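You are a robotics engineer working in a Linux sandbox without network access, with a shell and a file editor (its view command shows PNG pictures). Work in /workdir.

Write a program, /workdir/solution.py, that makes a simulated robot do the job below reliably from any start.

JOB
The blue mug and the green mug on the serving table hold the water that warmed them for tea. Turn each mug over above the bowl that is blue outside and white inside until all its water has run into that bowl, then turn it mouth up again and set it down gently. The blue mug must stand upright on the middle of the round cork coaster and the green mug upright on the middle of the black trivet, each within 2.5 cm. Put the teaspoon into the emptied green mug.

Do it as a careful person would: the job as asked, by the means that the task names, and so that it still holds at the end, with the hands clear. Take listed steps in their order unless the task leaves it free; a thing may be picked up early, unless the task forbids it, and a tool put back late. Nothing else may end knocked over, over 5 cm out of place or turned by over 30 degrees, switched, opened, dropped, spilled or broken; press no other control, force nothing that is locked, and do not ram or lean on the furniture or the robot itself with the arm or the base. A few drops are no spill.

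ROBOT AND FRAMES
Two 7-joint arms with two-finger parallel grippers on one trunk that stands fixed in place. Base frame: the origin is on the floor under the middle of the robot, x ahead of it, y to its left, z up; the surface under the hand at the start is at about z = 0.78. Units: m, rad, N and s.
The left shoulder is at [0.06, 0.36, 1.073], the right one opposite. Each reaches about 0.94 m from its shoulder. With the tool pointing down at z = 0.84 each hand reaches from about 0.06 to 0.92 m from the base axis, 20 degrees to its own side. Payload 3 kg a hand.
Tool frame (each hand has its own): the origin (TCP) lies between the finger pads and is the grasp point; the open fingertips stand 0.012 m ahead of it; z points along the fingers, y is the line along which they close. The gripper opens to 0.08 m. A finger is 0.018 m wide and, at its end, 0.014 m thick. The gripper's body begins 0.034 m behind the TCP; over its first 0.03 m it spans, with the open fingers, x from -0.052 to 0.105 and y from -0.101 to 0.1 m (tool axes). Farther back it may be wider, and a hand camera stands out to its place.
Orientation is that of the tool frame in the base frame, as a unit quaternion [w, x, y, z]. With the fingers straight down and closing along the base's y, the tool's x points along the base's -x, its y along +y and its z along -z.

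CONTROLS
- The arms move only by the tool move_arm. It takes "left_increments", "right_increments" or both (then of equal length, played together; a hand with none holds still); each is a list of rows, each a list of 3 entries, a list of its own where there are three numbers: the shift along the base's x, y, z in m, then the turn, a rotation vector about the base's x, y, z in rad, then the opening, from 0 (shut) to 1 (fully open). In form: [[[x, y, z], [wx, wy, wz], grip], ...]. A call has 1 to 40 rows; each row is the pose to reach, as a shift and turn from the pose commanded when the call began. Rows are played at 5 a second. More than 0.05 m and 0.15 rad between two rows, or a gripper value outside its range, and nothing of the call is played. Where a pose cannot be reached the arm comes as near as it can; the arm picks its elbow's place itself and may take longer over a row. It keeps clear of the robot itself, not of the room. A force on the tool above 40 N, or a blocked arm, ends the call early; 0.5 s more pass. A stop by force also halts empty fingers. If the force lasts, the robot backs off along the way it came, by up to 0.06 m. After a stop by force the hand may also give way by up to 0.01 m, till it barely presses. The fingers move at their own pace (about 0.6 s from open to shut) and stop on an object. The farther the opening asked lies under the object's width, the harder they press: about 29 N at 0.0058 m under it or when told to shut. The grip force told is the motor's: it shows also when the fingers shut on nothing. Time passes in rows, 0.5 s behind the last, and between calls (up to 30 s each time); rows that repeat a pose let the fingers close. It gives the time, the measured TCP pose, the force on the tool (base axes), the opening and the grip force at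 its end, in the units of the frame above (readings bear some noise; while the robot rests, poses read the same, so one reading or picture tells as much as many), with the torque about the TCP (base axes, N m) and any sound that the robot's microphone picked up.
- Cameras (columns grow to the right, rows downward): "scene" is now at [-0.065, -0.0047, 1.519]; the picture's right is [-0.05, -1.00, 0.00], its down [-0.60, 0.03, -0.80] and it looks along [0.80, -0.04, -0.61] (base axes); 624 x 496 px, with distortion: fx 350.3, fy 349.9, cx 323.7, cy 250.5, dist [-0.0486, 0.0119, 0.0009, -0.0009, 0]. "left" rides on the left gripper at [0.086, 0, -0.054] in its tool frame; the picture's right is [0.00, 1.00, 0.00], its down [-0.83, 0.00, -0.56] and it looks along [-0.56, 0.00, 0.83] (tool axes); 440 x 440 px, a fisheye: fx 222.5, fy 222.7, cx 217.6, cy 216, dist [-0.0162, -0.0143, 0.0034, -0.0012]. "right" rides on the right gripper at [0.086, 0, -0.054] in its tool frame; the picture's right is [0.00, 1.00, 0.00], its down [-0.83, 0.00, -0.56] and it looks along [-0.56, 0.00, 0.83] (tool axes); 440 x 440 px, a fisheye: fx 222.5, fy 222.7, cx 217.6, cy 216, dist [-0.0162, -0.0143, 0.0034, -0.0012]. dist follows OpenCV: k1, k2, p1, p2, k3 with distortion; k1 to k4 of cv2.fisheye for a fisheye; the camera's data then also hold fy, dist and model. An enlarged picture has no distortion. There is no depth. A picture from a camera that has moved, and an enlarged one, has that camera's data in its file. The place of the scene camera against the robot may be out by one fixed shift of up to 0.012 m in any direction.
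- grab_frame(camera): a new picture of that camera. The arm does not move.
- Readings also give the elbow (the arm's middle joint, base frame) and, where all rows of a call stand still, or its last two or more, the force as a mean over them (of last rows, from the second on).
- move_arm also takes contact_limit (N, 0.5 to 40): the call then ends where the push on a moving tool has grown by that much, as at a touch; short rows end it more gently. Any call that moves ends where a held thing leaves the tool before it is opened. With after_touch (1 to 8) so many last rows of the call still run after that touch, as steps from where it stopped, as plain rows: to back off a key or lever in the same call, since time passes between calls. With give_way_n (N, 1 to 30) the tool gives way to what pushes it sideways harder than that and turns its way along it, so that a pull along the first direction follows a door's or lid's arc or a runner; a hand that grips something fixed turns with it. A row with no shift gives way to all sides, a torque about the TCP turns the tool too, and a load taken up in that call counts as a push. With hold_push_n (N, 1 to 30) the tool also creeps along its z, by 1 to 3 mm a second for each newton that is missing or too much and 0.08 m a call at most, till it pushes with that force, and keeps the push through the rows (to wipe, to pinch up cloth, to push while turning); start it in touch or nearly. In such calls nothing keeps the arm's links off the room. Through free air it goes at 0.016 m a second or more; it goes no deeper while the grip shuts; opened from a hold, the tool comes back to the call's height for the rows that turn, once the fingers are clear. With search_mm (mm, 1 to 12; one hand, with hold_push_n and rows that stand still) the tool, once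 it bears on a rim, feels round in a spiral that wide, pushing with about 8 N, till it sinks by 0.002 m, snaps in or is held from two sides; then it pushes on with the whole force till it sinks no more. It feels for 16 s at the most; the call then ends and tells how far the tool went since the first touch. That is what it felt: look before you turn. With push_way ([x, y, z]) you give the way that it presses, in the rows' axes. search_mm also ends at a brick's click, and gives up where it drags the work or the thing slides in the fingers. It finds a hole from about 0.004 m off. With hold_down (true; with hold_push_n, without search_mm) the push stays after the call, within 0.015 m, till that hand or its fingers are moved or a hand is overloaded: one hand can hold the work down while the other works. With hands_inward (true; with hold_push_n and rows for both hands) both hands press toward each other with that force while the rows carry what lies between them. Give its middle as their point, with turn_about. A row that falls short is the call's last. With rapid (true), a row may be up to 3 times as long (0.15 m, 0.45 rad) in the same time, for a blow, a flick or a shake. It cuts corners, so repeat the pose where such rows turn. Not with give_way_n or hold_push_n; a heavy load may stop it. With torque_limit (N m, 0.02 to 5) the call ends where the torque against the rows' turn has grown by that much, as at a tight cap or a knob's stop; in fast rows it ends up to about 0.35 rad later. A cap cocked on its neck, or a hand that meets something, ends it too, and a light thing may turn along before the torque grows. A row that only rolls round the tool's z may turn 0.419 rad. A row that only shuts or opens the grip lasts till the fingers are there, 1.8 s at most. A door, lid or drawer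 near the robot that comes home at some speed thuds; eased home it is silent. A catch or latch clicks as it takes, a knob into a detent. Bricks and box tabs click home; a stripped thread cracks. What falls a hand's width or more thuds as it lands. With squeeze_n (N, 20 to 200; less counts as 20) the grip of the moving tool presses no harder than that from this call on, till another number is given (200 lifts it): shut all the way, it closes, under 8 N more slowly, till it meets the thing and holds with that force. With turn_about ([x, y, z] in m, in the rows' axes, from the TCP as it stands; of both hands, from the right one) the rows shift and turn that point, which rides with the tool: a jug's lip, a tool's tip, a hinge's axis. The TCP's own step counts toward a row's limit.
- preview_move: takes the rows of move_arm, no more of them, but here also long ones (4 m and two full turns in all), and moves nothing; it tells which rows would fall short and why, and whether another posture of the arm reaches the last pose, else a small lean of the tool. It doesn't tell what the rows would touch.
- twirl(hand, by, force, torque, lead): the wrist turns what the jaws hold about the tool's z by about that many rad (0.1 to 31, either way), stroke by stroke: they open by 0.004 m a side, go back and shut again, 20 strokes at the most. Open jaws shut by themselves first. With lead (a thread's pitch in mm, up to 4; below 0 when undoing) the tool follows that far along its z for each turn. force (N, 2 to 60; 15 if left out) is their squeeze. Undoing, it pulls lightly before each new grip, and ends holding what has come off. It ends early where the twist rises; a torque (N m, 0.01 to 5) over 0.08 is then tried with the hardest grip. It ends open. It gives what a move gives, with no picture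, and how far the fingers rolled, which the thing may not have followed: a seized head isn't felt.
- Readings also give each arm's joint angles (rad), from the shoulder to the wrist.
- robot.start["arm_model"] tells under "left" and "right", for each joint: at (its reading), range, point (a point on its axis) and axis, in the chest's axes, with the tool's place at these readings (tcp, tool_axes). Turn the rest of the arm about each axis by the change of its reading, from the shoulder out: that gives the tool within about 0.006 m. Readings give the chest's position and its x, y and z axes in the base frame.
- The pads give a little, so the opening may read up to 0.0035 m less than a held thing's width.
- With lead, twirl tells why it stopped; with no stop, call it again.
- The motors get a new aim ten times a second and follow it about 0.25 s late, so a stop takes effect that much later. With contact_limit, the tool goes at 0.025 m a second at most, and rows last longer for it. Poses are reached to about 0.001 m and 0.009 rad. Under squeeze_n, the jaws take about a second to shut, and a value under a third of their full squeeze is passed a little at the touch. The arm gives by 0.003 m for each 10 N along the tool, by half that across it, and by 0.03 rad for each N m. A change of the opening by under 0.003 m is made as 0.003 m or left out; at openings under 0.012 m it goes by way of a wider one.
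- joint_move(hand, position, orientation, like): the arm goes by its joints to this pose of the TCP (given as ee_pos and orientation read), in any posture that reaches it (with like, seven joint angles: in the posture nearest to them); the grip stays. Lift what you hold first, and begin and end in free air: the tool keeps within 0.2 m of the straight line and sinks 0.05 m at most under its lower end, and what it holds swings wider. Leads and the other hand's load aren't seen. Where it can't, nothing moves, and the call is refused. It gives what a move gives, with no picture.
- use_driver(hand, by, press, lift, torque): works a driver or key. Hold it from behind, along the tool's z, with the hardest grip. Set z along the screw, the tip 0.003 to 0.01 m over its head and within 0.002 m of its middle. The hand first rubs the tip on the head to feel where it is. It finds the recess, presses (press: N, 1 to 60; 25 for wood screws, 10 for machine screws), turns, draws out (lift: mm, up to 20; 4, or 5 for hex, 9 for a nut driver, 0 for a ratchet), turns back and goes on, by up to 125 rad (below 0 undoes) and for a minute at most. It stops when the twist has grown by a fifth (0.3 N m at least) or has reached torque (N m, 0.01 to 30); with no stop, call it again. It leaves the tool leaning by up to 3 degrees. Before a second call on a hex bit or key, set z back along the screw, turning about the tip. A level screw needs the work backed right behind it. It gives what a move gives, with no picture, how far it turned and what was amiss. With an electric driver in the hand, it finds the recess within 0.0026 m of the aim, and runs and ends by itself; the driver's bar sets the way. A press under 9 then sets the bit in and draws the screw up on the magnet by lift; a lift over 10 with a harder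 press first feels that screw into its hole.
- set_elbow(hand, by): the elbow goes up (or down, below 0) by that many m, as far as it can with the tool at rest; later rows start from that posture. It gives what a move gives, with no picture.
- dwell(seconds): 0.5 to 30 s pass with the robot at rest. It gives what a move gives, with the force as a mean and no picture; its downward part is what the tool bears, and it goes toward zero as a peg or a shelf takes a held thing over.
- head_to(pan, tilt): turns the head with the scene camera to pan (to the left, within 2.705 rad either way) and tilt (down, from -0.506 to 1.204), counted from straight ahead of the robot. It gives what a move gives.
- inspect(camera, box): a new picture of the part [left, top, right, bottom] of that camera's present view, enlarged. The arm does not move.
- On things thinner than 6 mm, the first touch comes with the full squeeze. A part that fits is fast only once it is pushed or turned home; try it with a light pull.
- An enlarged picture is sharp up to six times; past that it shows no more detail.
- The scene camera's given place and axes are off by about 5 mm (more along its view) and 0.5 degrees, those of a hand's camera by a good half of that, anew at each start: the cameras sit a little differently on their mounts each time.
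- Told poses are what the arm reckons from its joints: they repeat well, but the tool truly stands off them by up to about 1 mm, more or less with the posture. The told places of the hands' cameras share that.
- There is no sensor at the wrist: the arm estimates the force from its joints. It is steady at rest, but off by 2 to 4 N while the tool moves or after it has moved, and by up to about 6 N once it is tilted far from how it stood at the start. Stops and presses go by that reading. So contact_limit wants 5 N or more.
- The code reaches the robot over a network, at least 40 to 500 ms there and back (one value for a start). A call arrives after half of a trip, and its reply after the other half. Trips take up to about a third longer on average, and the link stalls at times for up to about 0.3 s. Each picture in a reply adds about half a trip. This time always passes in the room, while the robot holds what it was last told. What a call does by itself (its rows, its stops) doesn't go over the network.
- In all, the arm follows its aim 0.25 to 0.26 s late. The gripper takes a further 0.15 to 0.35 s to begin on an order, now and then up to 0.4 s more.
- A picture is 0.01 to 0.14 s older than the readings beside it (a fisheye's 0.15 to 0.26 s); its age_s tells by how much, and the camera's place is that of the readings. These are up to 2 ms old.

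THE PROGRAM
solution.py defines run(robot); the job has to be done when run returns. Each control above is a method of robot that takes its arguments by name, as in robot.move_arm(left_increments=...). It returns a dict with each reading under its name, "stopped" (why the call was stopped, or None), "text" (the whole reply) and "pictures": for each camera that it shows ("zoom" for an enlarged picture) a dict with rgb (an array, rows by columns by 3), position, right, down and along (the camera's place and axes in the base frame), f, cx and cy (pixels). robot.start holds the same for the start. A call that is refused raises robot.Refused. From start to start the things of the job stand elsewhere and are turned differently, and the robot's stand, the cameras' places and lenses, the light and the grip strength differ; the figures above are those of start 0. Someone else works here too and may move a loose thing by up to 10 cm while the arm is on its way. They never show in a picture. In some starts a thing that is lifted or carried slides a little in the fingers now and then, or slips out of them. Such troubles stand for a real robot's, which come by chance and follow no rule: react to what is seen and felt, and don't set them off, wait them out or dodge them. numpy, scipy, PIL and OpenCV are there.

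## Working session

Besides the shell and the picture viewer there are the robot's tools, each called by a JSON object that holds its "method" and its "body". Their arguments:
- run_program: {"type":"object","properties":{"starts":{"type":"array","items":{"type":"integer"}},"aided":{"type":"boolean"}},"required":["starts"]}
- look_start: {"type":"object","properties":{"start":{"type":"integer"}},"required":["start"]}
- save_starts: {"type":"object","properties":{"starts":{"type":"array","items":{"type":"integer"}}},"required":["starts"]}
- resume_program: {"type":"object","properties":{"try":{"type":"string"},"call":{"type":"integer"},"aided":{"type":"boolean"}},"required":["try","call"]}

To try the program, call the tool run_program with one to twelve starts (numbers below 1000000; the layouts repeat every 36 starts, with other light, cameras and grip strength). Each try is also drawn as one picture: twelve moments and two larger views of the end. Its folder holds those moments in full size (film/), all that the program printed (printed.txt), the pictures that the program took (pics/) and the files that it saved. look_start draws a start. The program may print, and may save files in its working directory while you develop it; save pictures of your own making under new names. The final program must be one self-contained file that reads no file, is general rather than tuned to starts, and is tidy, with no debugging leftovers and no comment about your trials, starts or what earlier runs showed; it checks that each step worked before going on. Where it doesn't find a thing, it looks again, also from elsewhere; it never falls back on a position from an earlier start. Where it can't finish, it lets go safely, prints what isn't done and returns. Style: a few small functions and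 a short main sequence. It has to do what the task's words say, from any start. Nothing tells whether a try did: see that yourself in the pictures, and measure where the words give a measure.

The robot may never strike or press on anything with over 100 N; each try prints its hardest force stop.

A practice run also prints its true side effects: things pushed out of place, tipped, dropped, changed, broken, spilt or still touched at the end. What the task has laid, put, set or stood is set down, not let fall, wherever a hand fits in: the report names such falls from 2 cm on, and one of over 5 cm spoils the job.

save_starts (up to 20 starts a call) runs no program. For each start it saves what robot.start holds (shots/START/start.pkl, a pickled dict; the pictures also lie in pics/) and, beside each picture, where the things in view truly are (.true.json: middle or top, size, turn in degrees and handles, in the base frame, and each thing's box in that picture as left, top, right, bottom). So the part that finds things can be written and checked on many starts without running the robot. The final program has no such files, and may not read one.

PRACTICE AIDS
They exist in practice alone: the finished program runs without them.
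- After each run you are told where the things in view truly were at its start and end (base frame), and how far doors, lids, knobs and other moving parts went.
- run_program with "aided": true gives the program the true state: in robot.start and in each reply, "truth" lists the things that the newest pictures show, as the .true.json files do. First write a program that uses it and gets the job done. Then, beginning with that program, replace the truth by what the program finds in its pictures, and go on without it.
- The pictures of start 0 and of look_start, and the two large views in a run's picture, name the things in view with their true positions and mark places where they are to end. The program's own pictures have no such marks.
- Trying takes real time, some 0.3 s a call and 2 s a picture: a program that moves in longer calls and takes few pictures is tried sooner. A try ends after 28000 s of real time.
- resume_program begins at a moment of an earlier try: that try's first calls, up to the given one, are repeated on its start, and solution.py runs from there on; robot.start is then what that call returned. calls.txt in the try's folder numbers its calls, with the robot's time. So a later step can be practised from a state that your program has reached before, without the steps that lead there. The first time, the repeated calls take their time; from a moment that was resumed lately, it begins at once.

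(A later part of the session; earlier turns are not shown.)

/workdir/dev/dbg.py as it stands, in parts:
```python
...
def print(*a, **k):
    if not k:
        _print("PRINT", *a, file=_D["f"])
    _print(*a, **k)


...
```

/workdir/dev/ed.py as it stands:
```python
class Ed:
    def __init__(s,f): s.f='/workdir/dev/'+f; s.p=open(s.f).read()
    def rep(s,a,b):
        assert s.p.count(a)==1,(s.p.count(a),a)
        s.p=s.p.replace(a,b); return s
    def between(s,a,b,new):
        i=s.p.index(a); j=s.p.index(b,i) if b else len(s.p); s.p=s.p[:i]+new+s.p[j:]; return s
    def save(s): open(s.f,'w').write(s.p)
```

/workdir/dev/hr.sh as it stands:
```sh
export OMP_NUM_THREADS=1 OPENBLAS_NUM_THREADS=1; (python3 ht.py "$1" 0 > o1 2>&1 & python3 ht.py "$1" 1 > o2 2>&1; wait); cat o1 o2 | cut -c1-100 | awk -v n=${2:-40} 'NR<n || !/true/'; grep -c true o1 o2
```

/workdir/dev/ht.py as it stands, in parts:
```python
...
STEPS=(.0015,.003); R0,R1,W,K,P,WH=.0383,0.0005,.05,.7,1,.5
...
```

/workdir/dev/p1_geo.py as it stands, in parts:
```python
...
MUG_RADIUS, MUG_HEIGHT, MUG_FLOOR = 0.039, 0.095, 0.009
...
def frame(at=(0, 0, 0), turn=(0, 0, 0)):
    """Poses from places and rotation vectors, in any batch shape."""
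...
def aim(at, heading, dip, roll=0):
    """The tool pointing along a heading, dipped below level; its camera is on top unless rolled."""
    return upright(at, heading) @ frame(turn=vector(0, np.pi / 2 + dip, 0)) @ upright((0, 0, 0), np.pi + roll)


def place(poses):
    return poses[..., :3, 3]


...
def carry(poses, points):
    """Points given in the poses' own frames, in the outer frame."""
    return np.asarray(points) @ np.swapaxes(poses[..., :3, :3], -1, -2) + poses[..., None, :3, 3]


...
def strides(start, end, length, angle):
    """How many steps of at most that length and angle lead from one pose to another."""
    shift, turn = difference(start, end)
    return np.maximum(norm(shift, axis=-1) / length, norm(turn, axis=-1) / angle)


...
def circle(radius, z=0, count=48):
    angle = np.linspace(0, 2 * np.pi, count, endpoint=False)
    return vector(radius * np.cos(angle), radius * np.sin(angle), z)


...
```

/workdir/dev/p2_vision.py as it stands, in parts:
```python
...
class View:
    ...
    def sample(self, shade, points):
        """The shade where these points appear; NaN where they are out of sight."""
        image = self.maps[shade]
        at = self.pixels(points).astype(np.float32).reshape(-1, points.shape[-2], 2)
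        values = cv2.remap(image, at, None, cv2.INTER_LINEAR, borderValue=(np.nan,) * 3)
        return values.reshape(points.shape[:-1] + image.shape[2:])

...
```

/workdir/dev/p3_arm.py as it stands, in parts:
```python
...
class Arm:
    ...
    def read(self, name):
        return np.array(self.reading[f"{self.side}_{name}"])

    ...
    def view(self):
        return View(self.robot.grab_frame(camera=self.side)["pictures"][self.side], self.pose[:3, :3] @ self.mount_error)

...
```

```bash
cd /workdir/dev && cat > hn.py <<'E'
def fit_edge(view, thing, top, limits=(0.02, 0.02)):
    spokes, offsets = circle(1, count=72), np.zeros(len(limits))

    def misses(offsets, rays):
        pose = top(*offsets)
        hits = view.eye + rays * ((place(pose) - view.eye) @ pose[:3, 2] / (rays @ pose[:3, 2]))[:, None]
        return np.r_[0.05 * offsets, norm(hits - place(pose), axis=1) - thing.radius]

    for window in WIN:
        points = carry(top(*offsets), spokes[:, None] * (thing.radius + np.linspace(-window, window, 41))[:, None])
        profile = view.sample(thing.shade, points) - (view.sample(thing.wall, points) if thing.wall else 0)
        drop = np.nan_to_num(profile[:, :-12] - profile[:, 12:])
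        found = drop.max(1) > 0.3
        if found.sum() < 10:
            return top(*offsets), 0.0
        weight = np.maximum(drop - 0.7 * drop.max(1, keepdims=True), 0)[found, :, None]
        rays = (weight * points[found, 6:-6]).sum(1) / weight.sum(1) - view.eye
        fit = least_squares(misses, offsets, bounds=(np.negative(limits), limits), loss="cauchy", f_scale=FS, args=(rays,))
        offsets = fit.x
    return top(*offsets), np.sum(np.abs(fit.fun[len(limits):]) < TOL) / len(spokes)

def find_held_mug(view, thing, tool, prior):
    def rim(slide, swing, x, y, z, sag):
        return tool @ frame(turn=(0, -swing - sag / 0.05, 0)) @ inv(prior) @ frame((x - 0.2 * slide, y, z + MUG_HEIGHT - slide))

    fits = [fit_edge(view, thing, partial(rim, slide, swing), (LX, 0.003, LZ, 0.01)) for slide in SL for swing in SW]
    top, share = max(fits, key=lambda fit: fit[1] - W * strides(fit[0], rim(*np.zeros(6)), 0.3, 3))
    return inv(tool) @ top @ frame((0, 0, -MUG_HEIGHT)), share, 0
E
python3 - <<'E'
from ed import Ed
e=Ed('ht.py')
import re
s=open('ht.py').read()
s=re.sub(r'(?m)^STEPS=.*','WIN=(.012,.007,.005); FS,TOL,LX,LZ,W=.002,.003,.004,.01,1; SL=(0,.016,.032); SW=(-.2,0,.2,.45,.7)',s)
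s=s.replace("E=[];t0","bad=lambda t:any(t.startswith(a) and t.endswith(c) and int(t.split('/')[2][:3])>=b for a,b,c in(('026_start14',227,'right.json'),('026_start23',76,'left.json'),('026_start5',339,'right.json'),('025_start11',0,'left.json'),('026_start17',470,'right.json')))\nS=[s for s in S if not bad(s['tag'])]\nE=[];t0")
s=re.sub(r'(?m)^    prior=.*',"""    z0=.04 if s['tag'][:3]=='025' else .055 if ':' in s['tag'] else min(s['true'][1],.063); prior=aim((-{.04:.066,.055:.069}.get(z0,.065),0,z0),0,s['true'][2]+.03 if ':' in s['tag'] else np.arcsin(-s['tool'][2,2]))""",s)
open('ht.py','w').write(s)
E
python3 - <<'E'
exec(open('/workdir/dev/p1_geo.py').read())
G=aim((-.07,0,.04),0,.6); H=inv(frame(turn=(0,-.2,0))@inv(G)); print(np.arcsin(-H[2,2]))
E
sh hr.sh pass
```

```text
0.4
025_start14/pics/053_right.json true [ 71.1  81.4 -17. ] got [55.6 65.2 24.6] 38.0
025_start2/pics/096_left.json true [59.9 72.6 34. ] got [59.8 66.  29.2] 100.0
025_start2/pics/297_right.json true [59.3 73.9 39.3] got [58.8 62.5 28.9] 90.0
025_start8/pics/125_left.json true [59.3 73.9 36.7] got [59.1 66.  31.6] 90.0
025_start8/pics/166_left.json true [61.  74.8 32. ] got [60.2 65.8 26.6] 100.0
018_start3:30 true [68.2 54.7 31.4] got [69.8 61.  34.8] 90.0
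023_start11:16 true [68.2 54.5 66.7] got [68.7 61.  72. ] 79.0
023_start5:135 true [65.9 55.2 26.4] got [73.  58.4 34.7] 79.0
023_start5:166 true [67.4 54.5 29.9] got [73.  54.1 40.2] 76.0
023_start5:197 true [67.4 54.6 33.2] got [73.  55.9 39.6] 81.0
023_start5:228 true [65.8 54.5 29.5] got [73.  56.2 39.3] 74.0
023_start6:59 true [66.3 54.2 33.9] got [69.8 61.  38.5] 92.0
023_start6:63 true [66.3 54.2 34.3] got [69.8 61.  38.5] 88.0
023_start7:23 true [70.9 55.7 43.2] got [69.8 61.  46.3] 72.0
023_start7:41 true [67.2 54.7 42.9] got [69.8 61.  46.6] 100.0
023_start9:78 true [68.  55.4 44.2] got [69.8 61.  48. ] 90.0
82
[1.8  0.59 0.24 0.88 0.  ]
[1.75 1.77 0.76 0.11 0.  ]
[-15.54 -16.23 -10.32   0.38   0.  ]
[ 7.19  6.82 41.54  1.    0.  ]
0.2102502555381961
025_start14/pics/050_right.json true [ 70.5  82.2 -16.5] got [64.8 38.  46.3] 36.0
025_start2/pics/092_left.json true [60.  73.6 33.9] got [59.8 66.  29.2] 100.0
025_start8/pics/122_left.json true [59.4 74.9 36.9] got [59.2 66.  31.7] 92.0
025_start8/pics/163_left.json true [61.  74.8 31.8] got [59.9 66.  27. ] 100.0
026_start2/pics/148_left.json true [ 57.8  67.6 -19.7] got [ 65.8  69.4 -18.2] 97.0
018_start24:27 true [66.9 54.8 33. ] got [69.8 61.  36.9] 99.0
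018_start3:16 true [68.8 55.3 34.9] got [69.8 61.  37.9] 72.0
018_start3:25 true [69.  55.6 31.2] got [69.8 61.  34.5] 88.0
023_start11:138 true [66.4 54.2 44.8] got [69.8 61.  47.6] 99.0
023_start5:133 true [65.8 54.7 26. ] got [69.8 61.  30.5] 99.0
023_start5:226 true [66.9 54.5 31.6] got [69.8 61.  36.2] 100.0
023_start6:16 true [68.8 53.7 40.4] got [72.9 59.7 42.1] 65.0
023_start6:61 true [65.6 54.8 33.7] got [69.8 61.  38. ] 75.0
023_start8:16 true [65.1 54.9 35.3] got [69.8 61.  39.4] 85.0
81
[2.17 1.   0.32 0.88 0.  ]
[1.55 1.92 0.63 0.15 0.  ]
[ -5.71 -44.21  -5.19   0.36   0.  ]
[ 8.03  6.8  62.78  1.    0.  ]
0.2152247193418903
o1:16
o2:14
```

```bash
cd /workdir/dev && python3 - <<'E'
from ed import Ed
Ed('hn.py').rep("np.sum(np.abs(fit.fun[len(limits):]) < TOL) / len(spokes)","np.sum(np.exp(-(fit.fun[len(limits):] / TOL) ** 2)) / len(spokes)").rep("frame((x - 0.2 * slide, y, z + MUG_HEIGHT - slide))","frame((x - 0.2 * (slide + z), y, MUG_HEIGHT - slide - z))").save()
E
sh hr.sh "LZ=.02;TOL=.002;FS=.001"; sh hr.sh "LZ=.02;TOL=.001;FS=.0007"
```

```text
025_start14/pics/053_right.json true [ 71.1  81.4 -17. ] got [61.4 42.8 42.2] 25.0
82
[1.96 0.71 0.26 0.83 0.  ]
[1.34 1.49 0.71 0.12 0.  ]
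[ -9.7  -38.6   -2.58   0.25   0.  ]
[ 4.32  3.87 59.17  0.98  0.  ]
0.25360861929451545
025_start14/pics/050_right.json true [ 70.5  82.2 -16.5] got [63.9 36.7 45.3] 28.0
026_start2/pics/148_left.json true [ 57.8  67.6 -19.7] got [ 67.5  69.7 -18.2] 74.0
023_start6:16 true [68.8 53.7 40.4] got [72.3 58.7 41.3] 62.0
81
[2.05 0.7  0.27 0.81 0.  ]
[1.27 1.75 0.58 0.13 0.  ]
[ -6.66 -45.53  -3.     0.28   0.  ]
[ 9.73  5.02 61.84  0.98  0.  ]
0.2576230661368664
o1:1
o2:3
025_start14/pics/053_right.json true [ 71.1  81.4 -17. ] got [61.4 42.8 42.3] 20.0
023_start11:16 true [68.2 54.5 66.7] got [67.7 48.9 62.5] 64.0
82
[1.72 0.49 0.22 0.72 0.  ]
[1.43 1.88 0.9  0.12 0.  ]
[ -9.71 -38.57  -4.18   0.2    0.  ]
[ 4.29  3.71 59.3   0.92  0.  ]
0.2825211402846546
025_start14/pics/050_right.json true [ 70.5  82.2 -16.5] got [63.5 36.4 45. ] 23.0
026_start2/pics/148_left.json true [ 57.8  67.6 -19.7] got [ 67.7  69.7 -18.2] 50.0
023_start6:16 true [68.8 53.7 40.4] got [72.3 58.7 41.3] 60.0
81
[1.89 0.76 0.25 0.71 0.  ]
[1.3  1.79 0.56 0.13 0.  ]
[ -7.02 -45.75  -3.1    0.23   0.  ]
[ 9.89  5.02 61.52  0.92  0.  ]
0.28158298833870593
o1:2
o2:3
```

```bash
cd /workdir/dev; wc -l p1_geo.py p2_vision.py p3_arm.py p4_job.py; cat p1_geo.py; cat p2_vision.py
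```

```text
  171 p1_geo.py
  192 p2_vision.py
  223 p3_arm.py
  431 p4_job.py
 1017 total
"""Empty both mugs into the slop bowl, stand them on their mats, put the teaspoon into the green one.

The head camera finds the things and a hand's camera measures each again before it is touched.
Mugs are held by the handle. Every motion is first tried on a model of the arm, to keep the
joints off their limits and the hand off the crockery. Poses are 4 x 4 matrices in the base frame.
"""
from collections import Counter, namedtuple
from contextlib import suppress
from functools import partial

import cv2
import numpy as np
from numpy.linalg import inv, norm
from scipy.optimize import least_squares
from scipy.spatial.transform import Rotation

TABLE = 0.78
TABLE_TOP = (0.78, -0.04), (0.3, 0.68)  # the middle of the part that is searched, and its reach in x and y
CLEAR = TABLE + 0.105  # whatever is carried stays above this, and so above the crockery
HIGH = TABLE + 0.3  # the arms change their posture at this height
OPEN = 0.55
TRIES = 6
STRAIGHT_ELBOW = 0.5
POSTURES = ((-2, 1), (0.2, 1.3), (-1, 2), (1.5, 2.5), (-2.7, 2.7), (-0.4, 2), (-3.4, 1.9))
SWIVEL = (-1.5, 1.5)
RANDOM = np.random.default_rng(0)
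PARKED = (-1.76, 0.39, 1.14, 2.08, -2.06, -0.3, -1.75)

# A round thing: its top edge, the shade inside that edge, and the colour of its outer wall.
Round = namedtuple("Round", "radius height shade wall")
ROUND = {
    "coaster": Round(0.05, 0.006, "cork", None),
    "trivet": Round(0.09, 0.018, "iron", None),
    "bowl": Round(0.074, 0.068, "white", "blue"),
    "blue mug": Round(0.0395, 0.095, "white", "blue"),
    "green mug": Round(0.0395, 0.095, "white", "green"),
}
THINGS = (*ROUND, "teaspoon")
MATS = {"blue mug": "coaster", "green mug": "trivet"}
# A mug's frame stands on the middle of its foot, with x pointing away from the handle.
MUG_RADIUS, MUG_HEIGHT, MUG_FLOOR = 0.039, 0.095, 0.009
HANDLE = np.array([[-0.063, 0, 0.077], [-0.070, 0, 0.068], [-0.072, 0, 0.057], [-0.069, 0, 0.043]])
BAR = np.array([-0.07, 0, 0.055])  # where the handle is held
# The spoon's frame lies on the table under its middle, with x pointing to its scoop.
SPOON_TIP = np.array([0.07, 0, 0.01])
# Balls (x, y, z, radius) in the tool frame that cover the gripper's body, its camera and the wrist.
CAMERA = np.array([0.086, 0, -0.054])
HAND = np.array(
    [[0, y, z, 0.028] for y in (-0.08, -0.04, 0, 0.04, 0.08) for z in (-0.056, -0.09)]
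    + [[-0.04, 0, -0.058, 0.022], [0.09, 0, -0.062, 0.022], [0.055, 0, -0.08, 0.012]]
    + [[0, y, -0.125, 0.03] for y in (-0.06, 0.06)]
    + [[0, 0, z, 0.05] for z in (-0.13, -0.19, -0.25)])


class Trouble(Exception):
    """A step did not work."""


class OutOfReach(Trouble):
    """None of the paths tried suits the arm."""


# ---------------------------------------------------------------- geometry

def vector(x, y, z):
    return np.stack(np.broadcast_arrays(x, y, z), -1).astype(float)


def frame(at=(0, 0, 0), turn=(0, 0, 0)):
    """Poses from places and rotation vectors, in any batch shape."""
    at, turn = np.broadcast_arrays(np.array(at, float), np.array(turn, float))
    poses = np.zeros(at.shape[:-1] + (4, 4))
    poses[..., :3, :3] = Rotation.from_rotvec(turn.reshape(-1, 3).copy()).as_matrix().reshape(at.shape + (3,))
    poses[..., :3, 3], poses[..., 3, 3] = at, 1
    return poses


def upright(at, heading=0):
    return frame(at, vector(0, 0, heading))


def aim(at, heading, dip, roll=0):
    """The tool pointing along a heading, dipped below level; its camera is on top unless rolled."""
    return upright(at, heading) @ frame(turn=vector(0, np.pi / 2 + dip, 0)) @ upright((0, 0, 0), np.pi + roll)


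def place(poses):
    return poses[..., :3, 3]


def heading(pose):
    return np.arctan2(pose[1, 0], pose[0, 0])


def tilt(poses):
    return np.arccos(np.clip(poses[..., 2, 2], -1, 1))


def carry(poses, points):
    """Points given in the poses' own frames, in the outer frame."""
    return np.asarray(points) @ np.swapaxes(poses[..., :3, :3], -1, -2) + poses[..., None, :3, 3]


def raised(poses, by):
    return frame(vector(0, 0, by)) @ poses


def difference(start, end):
    """The shift and the rotation vector that lead from one pose to another."""
    turn = end[..., :3, :3] @ np.swapaxes(start[..., :3, :3], -1, -2)
    return place(end) - place(start), Rotation.from_matrix(turn.reshape(-1, 3, 3)).as_rotvec().reshape(turn.shape[:-1])


def blend(start, end, part):
    shift, turn = difference(start, end)
    poses = frame(turn=turn * part) @ start
    poses[..., :3, 3] = place(start) + shift * part
    return poses


def strides(start, end, length, angle):
    """How many steps of at most that length and angle lead from one pose to another."""
    shift, turn = difference(start, end)
    return np.maximum(norm(shift, axis=-1) / length, norm(turn, axis=-1) / angle)


def paced(path, speed):
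    """Poses along a path, one for each row of a move, that start and end softly."""
    marks = np.cumsum(np.r_[0, strides(path[:-1], path[1:], 0.03 * speed, 0.12 * speed) + 1e-6])
    rows = np.arange(1, int(marks[-1]) + 4)
    done = np.cumsum(np.minimum(np.minimum(rows, rows[::-1]), 3))
    at = np.interp(done / done[-1] * marks[-1], marks, np.arange(len(path)))
    leg = np.minimum(at.astype(int), len(path) - 2)
    return blend(path[leg], path[leg + 1], (at - leg)[:, None])


def overhead(poses):
    """The poses taken up high, and back from the tall things at the table's far side."""
    return frame(vector(np.minimum(0.7 - place(poses)[..., 0], 0), 0, HIGH - place(poses)[..., 2])) @ poses


def join(*poses):
    """Paths from their poses in turn, in any batch shape."""
    return np.stack(np.broadcast_arrays(*poses), -3)


def chain(*paths):
    """Paths one after the other, in any batch shape."""
    return join(*(pose for path in paths for pose in np.moveaxis(path, -3, 0)))


def circle(radius, z=0, count=48):
    angle = np.linspace(0, 2 * np.pi, count, endpoint=False)
    return vector(radius * np.cos(angle), radius * np.sin(angle), z)


def apart(one, other):
    """The level distance between two poses."""
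    return norm((place(one) - place(other))[..., :2], axis=-1)


def spread(count, *ranges):
    """Rows of values scattered over the given ranges."""
    return RANDOM.uniform(*np.transpose(ranges), (count, len(ranges)))


MUG_OUTLINE = np.r_[circle(MUG_RADIUS + 0.002), circle(MUG_RADIUS + 0.002, MUG_HEIGHT)]
SPOON_OUTLINE = circle(1, 0.007, 16) * (0.055, 0.02, 1) + (0.02, 0, 0)
PAD_OUTLINE = vector(5, (40.3, 50.7, 51.1, 41, 34.7, 35.5), (12.4, 12.5, -1.9, -11.8, -11.6, 1)) / 1000


# ---------------------------------------------------------------- seeing

def ramp(values, low, high):
    return np.clip((values - low) / (high - low), 0, 1)


class View:
    """A picture, as maps of shades that are measured against the table's wood."""

    def __init__(self, picture, off=0):
        self.camera = picture
        self.eye = np.array(picture["position"]) + off
        logs = np.log(cv2.GaussianBlur(picture["rgb"].astype(np.float32), (0, 0), 0.6) + 6)
        colour = np.dstack([logs[..., 2] - logs[..., 0], logs[..., 1] - logs[..., 0], logs.mean(2)])
        self.maps = {"colour": colour}
        table = self.sample("colour", spread(3000, (0.58, 0.95), (-0.55, 0.4), (TABLE, TABLE)))
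        wood = table[(table[:, 0] < -0.4) & (table[:, 1] < -0.1)]
        if len(wood) < 20:
            raise Trouble("the table is not in view")
        colour -= np.median(wood, 0)
        cold, leafy, light = np.moveaxis(colour, 2, 0)
        blue, green = ramp(cold, 0.8, 1.1), ramp(leafy - 0.45 * cold, 0.1, 0.35)
        white = ramp(cold, 0.15, 0.45) * (1 - blue) * (1 - green) * ramp(light, -0.9, -0.5)
        coloured = blue + green > 0.3
        self.maps.update(blue=blue, green=green, white=white,
                         cork=np.where(coloured | (cold > 0.3), np.nan, light / 0.3),
                         iron=np.where(coloured | (cold > 0.3) & (light > 0), np.nan, -light / 0.5))

    def pixels(self, points):
        cam = self.camera
        x, y, z = ((points - self.eye) @ np.array(cam[axis]) for axis in ("right", "down", "along"))
        k = cam.get("dist", np.zeros(5))
        if cam.get("model") == "fisheye":
            off = np.hypot(x, y) + 1e-9
            t = np.arctan2(off, z)
            gain = np.where(t < 1.1, t * (1 + k[0] * t**2 + k[1] * t**4 + k[2] * t**6 + k[3] * t**8), 9) / off
            x, y = x * gain, y * gain
        else:
            x, y = x / np.maximum(z, 1e-3), y / np.maximum(z, 1e-3)
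            r = x * x + y * y
            gain = 1 + k[0] * r + k[1] * r**2 + k[4] * r**3
            x, y = (x * gain + 2 * k[2] * x * y + k[3] * (r + 2 * x * x),
                    y * gain + 2 * k[3] * x * y + k[2] * (r + 2 * y * y))
        return np.stack([cam["cx"] + cam["f"] * x, cam["cy"] + cam.get("fy", cam["f"]) * y], -1)

    def sample(self, shade, points):
        """The shade where these points appear; NaN where they are out of sight."""
        image = self.maps[shade]
        at = self.pixels(points).astype(np.float32).reshape(-1, points.shape[-2], 2)
        values = cv2.remap(image, at, None, cv2.INTER_LINEAR, borderValue=(np.nan,) * 3)
        return values.reshape(points.shape[:-1] + image.shape[2:])

    def hide(self, points):
        """Blank the part of the picture that a body with these corners covers."""
        mask = np.zeros(self.maps["white"].shape, np.uint8)
        cv2.fillConvexPoly(mask, cv2.convexHull(self.pixels(points).astype(np.int32)), 1)
        for image in self.maps.values():
            image[mask > 0] = np.nan


def find_mount_error(view, tool):
    """How far a hand's camera sits off its told place, in the tool frame, from where the open black pads show."""
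    edge = np.concatenate(np.linspace(PAD_OUTLINE, np.roll(PAD_OUTLINE, 1, 0), 5))
    rings = [edge + part * (edge - edge.mean(0)) for part in (-0.07, 0.07)]
    pads, error = np.array([np.r_[ring, ring * (1, -1, 1)] for ring in rings]), np.zeros(3)
    for reach in (0.009, 0.003, 0.001):
        errors = error + spread(4000, *[(-reach, reach)] * 3)
        inside, outside = view.sample("colour", carry(tool, pads[:, None] - errors[:, None]))[..., 2]
        error = errors[np.clip(outside - inside, -0.4, 0.4).mean(1).argmax()]
    return error


def level_grid(middle, reach, step, z):
    """A grid of points on a level, reaching that far in x and y from the middle."""
    x, y = (np.arange(-r, r, step) + m for m, r in zip(middle, np.broadcast_to(reach, 2)))
    return vector(x[:, None], y, z)


def spot_round(view, thing, middle, reach, level, step=0.002):
    """The score and place of the best match for a round thing's top edge within reach."""
    pad = round((thing.radius + 0.012) / step)
    grid = level_grid(middle, np.add(reach, pad * step), step, level + thing.height)
    rows, columns = np.subtract(grid.shape[:2], 2 * pad)

    def around(image, radius):
        offsets = np.round(circle(radius, count=32)[:, :2] / step).astype(int) + pad
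        return np.array([image[i:i + rows, j:j + columns] for i, j in offsets])

    shade = view.sample(thing.shade, grid)
    contrast = around(shade, thing.radius - 0.005) - around(shade, thing.radius + 0.005)
    score = np.nan_to_num(np.clip(contrast, -1, 1)).mean(0)
    if thing.wall and (thing.radius < 0.05 or norm(view.eye[:2] - middle) > 0.35):
        wall = np.nan_to_num(around(view.sample(thing.wall, grid), thing.radius + 0.005)).mean(0)
        score *= ramp(wall, 0, 0.12)
    i, j = np.unravel_index(score.argmax(), score.shape)
    return score[i, j], grid[i + pad, j + pad]


def fit_edge(view, thing, top, freedoms=2):
    """Fit a thing's top edge to the picture; top gives its pose for so many offsets, in m.

    Gives the fitted pose and the share of the circle along which the edge shows.
    """
    spokes, offsets = circle(1, count=72), np.zeros(freedoms)

    def misses(offsets, rays):
        pose = top(*offsets)
        hits = view.eye + rays * ((place(pose) - view.eye) @ pose[:3, 2] / (rays @ pose[:3, 2]))[:, None]
        return np.r_[0.05 * offsets, norm(hits - place(pose), axis=1) - thing.radius]

    for window in (0.012, 0.007, 0.005):
        points = carry(top(*offsets), spokes[:, None] * (thing.radius + np.linspace(-window, window, 41))[:, None])
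        profile = view.sample(thing.shade, points) - (view.sample(thing.wall, points) if thing.wall else 0)
        drop = np.nan_to_num(profile[:, :-12] - profile[:, 12:])
        found = drop.max(1) > 0.3
        if found.sum() < 10:
            return top(*offsets), 0.0
        weight = np.maximum(drop - 0.7 * drop.max(1, keepdims=True), 0)[found, :, None]
        rays = (weight * points[found, 6:-6]).sum(1) / weight.sum(1) - view.eye
        fit = least_squares(misses, offsets, bounds=(-0.02, 0.02), loss="cauchy", f_scale=0.002, args=(rays,))
        offsets = fit.x
    return top(*offsets), np.sum(np.abs(fit.fun[freedoms:]) < 0.003) / len(spokes)


def find_round(view, thing, middle, reach, level):
    """The score and the pose of a round thing that stands on a level."""
    score, at = spot_round(view, thing, middle, reach, level)
    sunk = 0 if thing.wall else thing.height / 4  # a mat's near side looks like its top, so its edge shows lower there
    across = np.cross(at - view.eye, (0, 0, 1))
    top, share = fit_edge(view, thing, lambda x, y: frame(at + (x, y, -sunk), across / norm(across) * sunk / thing.radius))
    return min(score, share), upright((*place(top)[:2], level))


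def find_handle(view, thing, mug):
    """The mug's pose with its heading, from where the handle stands out of its outline."""
    headings = np.radians(np.arange(-180, 180, 1.5))
    poses = upright(place(mug), headings)
    left, middle, right = (view.sample(thing.wall, carry(poses, HANDLE + (0, y, 0))) for y in (-0.011, 0, 0.011))
    score = np.nan_to_num(middle - np.maximum(left, right)).clip(0).mean(1)
    if score.max() < 0.15:
        raise Trouble("the mug's handle does not show")
    ways = np.exp(1j * headings)
    weight = np.maximum(score - score.max() / 2, 0) * (np.abs(ways - ways[score.argmax()]) < 0.4)
    return upright(place(mug), np.angle(weight @ ways))


def find_held_mug(view, thing, tool, held):
    """The mug's pose in the tool frame, from its rim: it may have slid in the fingers, and swung about them."""

    def rim(slide, swing, x, y, z, sag):
        return tool @ frame(turn=(0, swing + sag / 0.05, 0)) @ held @ frame((x, y, z + MUG_HEIGHT - slide))

    fits = [fit_edge(view, thing, partial(rim, slide, swing), 4) for slide in (0, 0.018) for swing in (0, -0.2, 0.2)]
    top, share = max(fits, key=lambda fit: fit[1] - strides(fit[0], rim(*np.zeros(6)), 0.3, 3))
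    if share < 0.4:
        raise Trouble("the mug does not show in the hand")
    return inv(tool) @ top @ frame((0, 0, -MUG_HEIGHT))


def find_spoon(view, middle, reach, step=0.002):
    """The score and pose of the best match for a spoon's outline with bare wood around it."""
    pad = round(0.085 / step)
    grid = level_grid(middle, np.add(reach, pad * step), step, TABLE + 0.006)
    colour = view.sample("colour", grid)
    seen = np.isfinite(colour[..., 0])
    levels = np.clip(np.nan_to_num(colour) * 80 + 128, 0, 255).astype(np.uint8)
    change = (levels.astype(np.float32) - cv2.medianBlur(levels, 2 * round(0.03 / step) + 1)) / 80
    odd = ramp(np.hypot(change[..., 0] / 0.3, change[..., 2] / 0.8), 0.25, 0.8) * seen
    foreign = np.where(seen, np.maximum(odd, ramp(colour[..., 0], 0.25, 0.5)), 0.5)
    window = level_grid((step / 2,) * 2, pad * step + step / 2 - 1e-6, step, 0)

    def mean_over(image, part):
        return cv2.filter2D(image.astype(np.float32), -1, (part / part.sum()).astype(np.float32))[pad:-pad, pad:-pad]

    best = (-1, None)
    for way in np.radians(np.arange(0, 360, 4)):
        x, y, _ = np.moveaxis(carry(upright((0, 0, 0), -way), window), -1, 0)
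        scoop = np.hypot((x - 0.047) / 0.023, y / 0.0145)
        stem = np.maximum(np.abs(x + 0.023) - 0.044, np.abs(y))
        body = np.minimum(mean_over(odd, 1.0 * (scoop < 1)), mean_over(odd, ramp(stem, 0.004, 0.002)))
        score = body - mean_over(foreign, 1.0 * ((scoop > 1.25) & (stem > 0.007) & ((scoop < 1.7) | (stem < 0.014))))
        i, j = np.unravel_index(score.argmax(), score.shape)
        if score[i, j] > best[0]:
            best = (score[i, j], upright((*grid[i + pad, j + pad, :2], TABLE), way))
    return best


def share_changed(before, after, points):
    """The share of these points that look different in two views."""
    return np.mean(norm(after.sample("colour", points) - before.sample("colour", points), axis=-1) > 0.2)
```

```bash
cd /workdir/dev; cat p3_arm.py
```

```text
# ---------------------------------------------------------------- the arms

def from_axes(at, axes):
    pose = frame(at)
    pose[:3, :3] = np.transpose(axes)
    return pose


def clearance(centres, radii, crockery):
    """The least gap between balls and upright cylinders (x, y, radius, top)."""
    x, y, z = np.moveaxis(centres[..., None], -2, 0)
    out, up = np.hypot(x - crockery[:, 0], y - crockery[:, 1]) - crockery[:, 2], z - crockery[:, 3]
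    gaps = np.where((out > 0) & (up > 0), np.hypot(out, up), np.maximum(out, up))
    return (gaps.min(-1) - radii).min(-1)


class Model:
    """An arm's joints, for trying out whole batches of paths before one of them is driven."""

    def __init__(self, start, side):
        told = start["arm_model"][side]
        chest = from_axes(start["chest position"], start["chest axes"])
        self.zero, self.tool = np.array(told["at"]), chest @ from_axes(told["tcp"], told["tool_axes"])
        self.points, self.axes = carry(chest, told["point"]), np.array(told["axis"]) @ chest[:3, :3].T
        self.shoulder = self.points[0]
        self.low, self.high = np.transpose(told["range"])
        self.low[3] = STRAIGHT_ELBOW
        self.twists = np.zeros((7, 4, 4))
        self.twists[:, :3, :3] = np.cross(np.eye(3), self.axes[:, None])
        self.twists[:, :3, 3] = np.cross(self.points, self.axes)

    def forward(self, joints):
        """The tool's pose, a point and the axis of each joint, and how each joint moves the tool."""
        links = [np.broadcast_to(np.eye(4), (len(joints), 4, 4))]
        for twist, angle in zip(self.twists, (joints - self.zero).T[..., None, None]):
            links.append(links[-1] @ (np.eye(4) + np.sin(angle) * twist + (1 - np.cos(angle)) * (twist @ twist)))
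        turns = np.stack(links[1:], 1)
        points = np.einsum("njab,jb->nja", turns[..., :3, :3], self.points) + place(turns)
        axes = np.einsum("njab,jb->nja", turns[..., :3, :3], self.axes)
        tool = links[-1] @ self.tool
        return tool, points, axes, np.concatenate([np.cross(axes, place(tool)[:, None] - points), 0.3 * axes], 2)

    def toward(self, joints, goals):
        """One least-motion step of the joints toward the goals."""
        tool, _, _, rates = self.forward(joints)
        shift, turn = difference(tool, goals)
        errors = np.concatenate([shift, 0.3 * turn], 1)[..., None]
        step = (rates @ np.linalg.solve(np.swapaxes(rates, 1, 2) @ rates + 1e-4 * np.eye(6), errors))[..., 0]
        return joints + step / np.maximum(1, np.abs(step).max(1, keepdims=True) / 0.5)

    def reach(self, joints, goals):
        """Postures near these that reach the goals, as far as there are any."""
        for _ in range(20):
            joints = np.clip(self.toward(joints, goals), self.low + 0.2, self.high - 0.2)
        return self.toward(joints, goals)

    def swivel(self, joints, goals, by):
        """The postures with the elbow swung on by a little, the tool staying at the goals."""
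        rates = self.forward(joints)[3]
        slack = np.stack([(-1) ** i * np.linalg.det(np.delete(rates, i, 1)) for i in range(7)], 1)
        return self.toward(joints + slack * (by / (norm(slack, axis=1) + 1e-12))[:, None], goals)

    def room(self, joints, goals, crockery):
        """How far postures are from trouble: in rad from a joint's limit, in dm from a thing."""
        tool, points, axes, rates = self.forward(joints)
        shift, turn = difference(tool, goals)
        agility = np.abs(np.linalg.eigvalsh(np.swapaxes(rates, 1, 2) @ rates)[:, 0]) ** 0.5
        elbow, wrist = points[:, 3], points[:, 5]
        arm = np.stack([wrist + 0.06 * axes[:, 5], wrist - 0.06 * axes[:, 5], 0.6 * wrist + 0.4 * elbow], 1)
        return np.min([np.minimum(joints - self.low, self.high - joints).min(1),
                       5 * agility - 0.08,
                       1 - 200 * norm(shift, axis=1) - 50 * norm(turn, axis=1),
                       10 * clearance(carry(goals, HAND[:, :3]), HAND[:, 3], crockery) + 0.1,
                       10 * clearance(arm, 0.065, crockery),
                       5 * (elbow[:, 1] * np.sign(self.shoulder[1]) - 0.18)], 0)

    def follow(self, joints, paths, swivels, crockery):
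        """The least room along each path; the elbow swivels where a path repeats a pose.

        Where there is no room, the value lies the farther below zero the sooner the path fails.
        """
        joints = np.array(np.broadcast_to(joints, (len(paths), 7)))
        room = self.room(joints, paths[:, 0], crockery)
        for leg in range(1, paths.shape[1]):
            alive = room > 0
            room[~alive] -= 0.1
            if not alive.any():
                continue
            start, end = paths[alive, leg - 1], paths[alive, leg]
            pause = np.array_equal(start, end)
            count = 6 if pause else int(strides(start, end, 0.04, 0.15).max()) + 1
            for part in np.linspace(0, 1, count + 1)[1:]:
                goals, before = blend(start, end, part), joints[alive]
                after = self.swivel(before, goals, swivels[alive] / count) if pause else self.toward(before, goals)
                joints[alive] = after = self.toward(after, goals)
                whirl = np.abs(after - before).max(1)
                room[alive] = np.min([room[alive], self.room(after, goals, crockery), 0.65 - whirl], 0)
        return room


def search(rate, ranges):
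    """Ever finer random search for values with ample room and little cost; it starts over while room is scant.

    rate takes a row of trial values for each range, and gives their rooms and costs.
    """
    (low, high), count = np.transpose(ranges), 40 * len(ranges)
    best, most = None, 0.08
    for _ in range(3):
        values = spread(6 * count, *ranges)
        for scatter in (0.15, 0.1, 0.07, 0.05, 0.03, 0.02, 0):
            room, cost = rate(values.T)
            order = np.argsort(np.where(room > 0, cost - 0.3 * np.log(np.clip(room, 1e-6, 0.35)), 9 - room))
            leaders = values[order[:count // 10]]
            offspring = RANDOM.normal(RANDOM.choice(leaders, count), scatter * (high - low))
            values = np.r_[leaders, np.clip(offspring, low, high)]
        if room[order[0]] > most:
            best, most = leaders[0], room[order[0]]
        if most > 0.15:
            break
    if best is None:
        raise OutOfReach("the arm has no room for that")
    return best


class Arm:
    """An arm of the robot with its latest readings."""

    def __init__(self, robot, side):
        self.robot, self.side, self.model = robot, side, Model(robot.start, side)
        self.outward = np.sign(self.model.shoulder[1])
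        self.reading, self.grip = robot.start, OPEN
        self.load = None
        self.mount_error = find_mount_error(View(robot.start["pictures"][side]), self.pose)

    def read(self, name):
        return np.array(self.reading[f"{self.side}_{name}"])

    @property
    def pose(self):
        return frame(self.read("ee_pos"), Rotation.from_quat(np.roll(self.read("orientation"), -1)).as_rotvec())

    def bearing(self, pose):
        """The heading from the shoulder to a pose."""
        way = place(pose) - self.model.shoulder
        return np.arctan2(way[..., 1], way[..., 0])

    def view(self):
        return View(self.robot.grab_frame(camera=self.side)["pictures"][self.side], self.pose[:3, :3] @ self.mount_error)

    def choose(self, options, ranges, crockery):
        """The values for which options gives the best path from here; the elbow is set for it."""
        joints = self.read("joint angles")[None]
        here = self.model.forward(joints)[0]

        def rate(values):
            paths, cost = options(*values[1:])
            room = self.model.follow(joints, chain(here, here, paths), values[0], crockery)
            return room, cost + 0.05 * np.abs(values[0])

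        swivel, *values = search(rate, (SWIVEL, *ranges))
        hops = round(abs(swivel) / 0.3)
        for _ in range(hops):
            joints = self.model.swivel(joints, here, swivel / hops)
            self.swing(here[0], joints[0])
        return values

    def enter(self, options, ranges, crockery):
        """Like choose, but in any posture: the arm takes it high up and goes to the start of the path."""

        def rate(values):
            paths, cost = options(*values[8:])
            above = overhead(paths[:, :1])
            room = self.model.follow(self.model.reach(values[:7].T, above[:, 0]), chain(above, paths), values[7], crockery)
            return room, cost + 0.05 * np.abs(values[7])

        values = search(rate, (*POSTURES, SWIVEL, *ranges))
        start = options(*values[8:])[0][:1]
        self.rise()
        self.swing(overhead(start)[0], self.model.reach(values[None, :7], overhead(start))[0])
        self.move(start)
        return values[8:]

    def rise(self):
        if place(self.pose)[2] < HIGH - 0.02:
            self.move([overhead(self.pose)], strict=False)

    def swing(self, pose, posture):
        """Go to a pose by the joints."""
        orientation = np.roll(Rotation.from_matrix(pose[:3, :3]).as_quat(), 1)
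        self.reading = self.robot.joint_move(hand=self.side, position=place(pose).tolist(),
                                             orientation=orientation.tolist(), like=list(map(float, posture)))

    def park(self):
        pose = aim((0.6, 0.6 * self.outward, HIGH), 0, 0.6)
        if apart(self.pose, pose) > 0.02:
            self.rise()
            self.swing(pose, PARKED)

    def play(self, shifts, turns, **options):
        rows = [[shift.tolist(), turn.tolist(), self.grip] for shift, turn in zip(shifts, turns)]
        self.reading = self.robot.move_arm(**{f"{self.side}_increments": rows}, **options)

    def fingers(self, grip):
        self.grip = grip
        self.play(np.zeros((4, 3)), np.zeros((4, 3)))

    def move(self, path, speed=1.0, touch=None, strict=True):
        """Drive through the poses of a path. With touch (N), tell whether a touch ended it."""
        poses = paced(np.concatenate([[self.pose], path]), speed)
        for batch in np.array_split(poses, (len(poses) + 39) // 40):
            self.play(*difference(self.pose, batch), **({"contact_limit": touch} if touch else {}))
            if self.load and self.read("opening") < 0.002:
                name, self.load = self.load.name, None
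                raise Trouble(f"the {name} has slipped out of the fingers")
            if self.reading["stopped"]:
                if touch or not strict:
                    return True
                raise Trouble(f"the {self.side} arm was stopped: {self.reading['stopped']}")
            if strict and strides(self.pose, batch[-1], 0.012, 0.08) > 1:
                raise Trouble(f"the {self.side} arm falls short")
        return False
```

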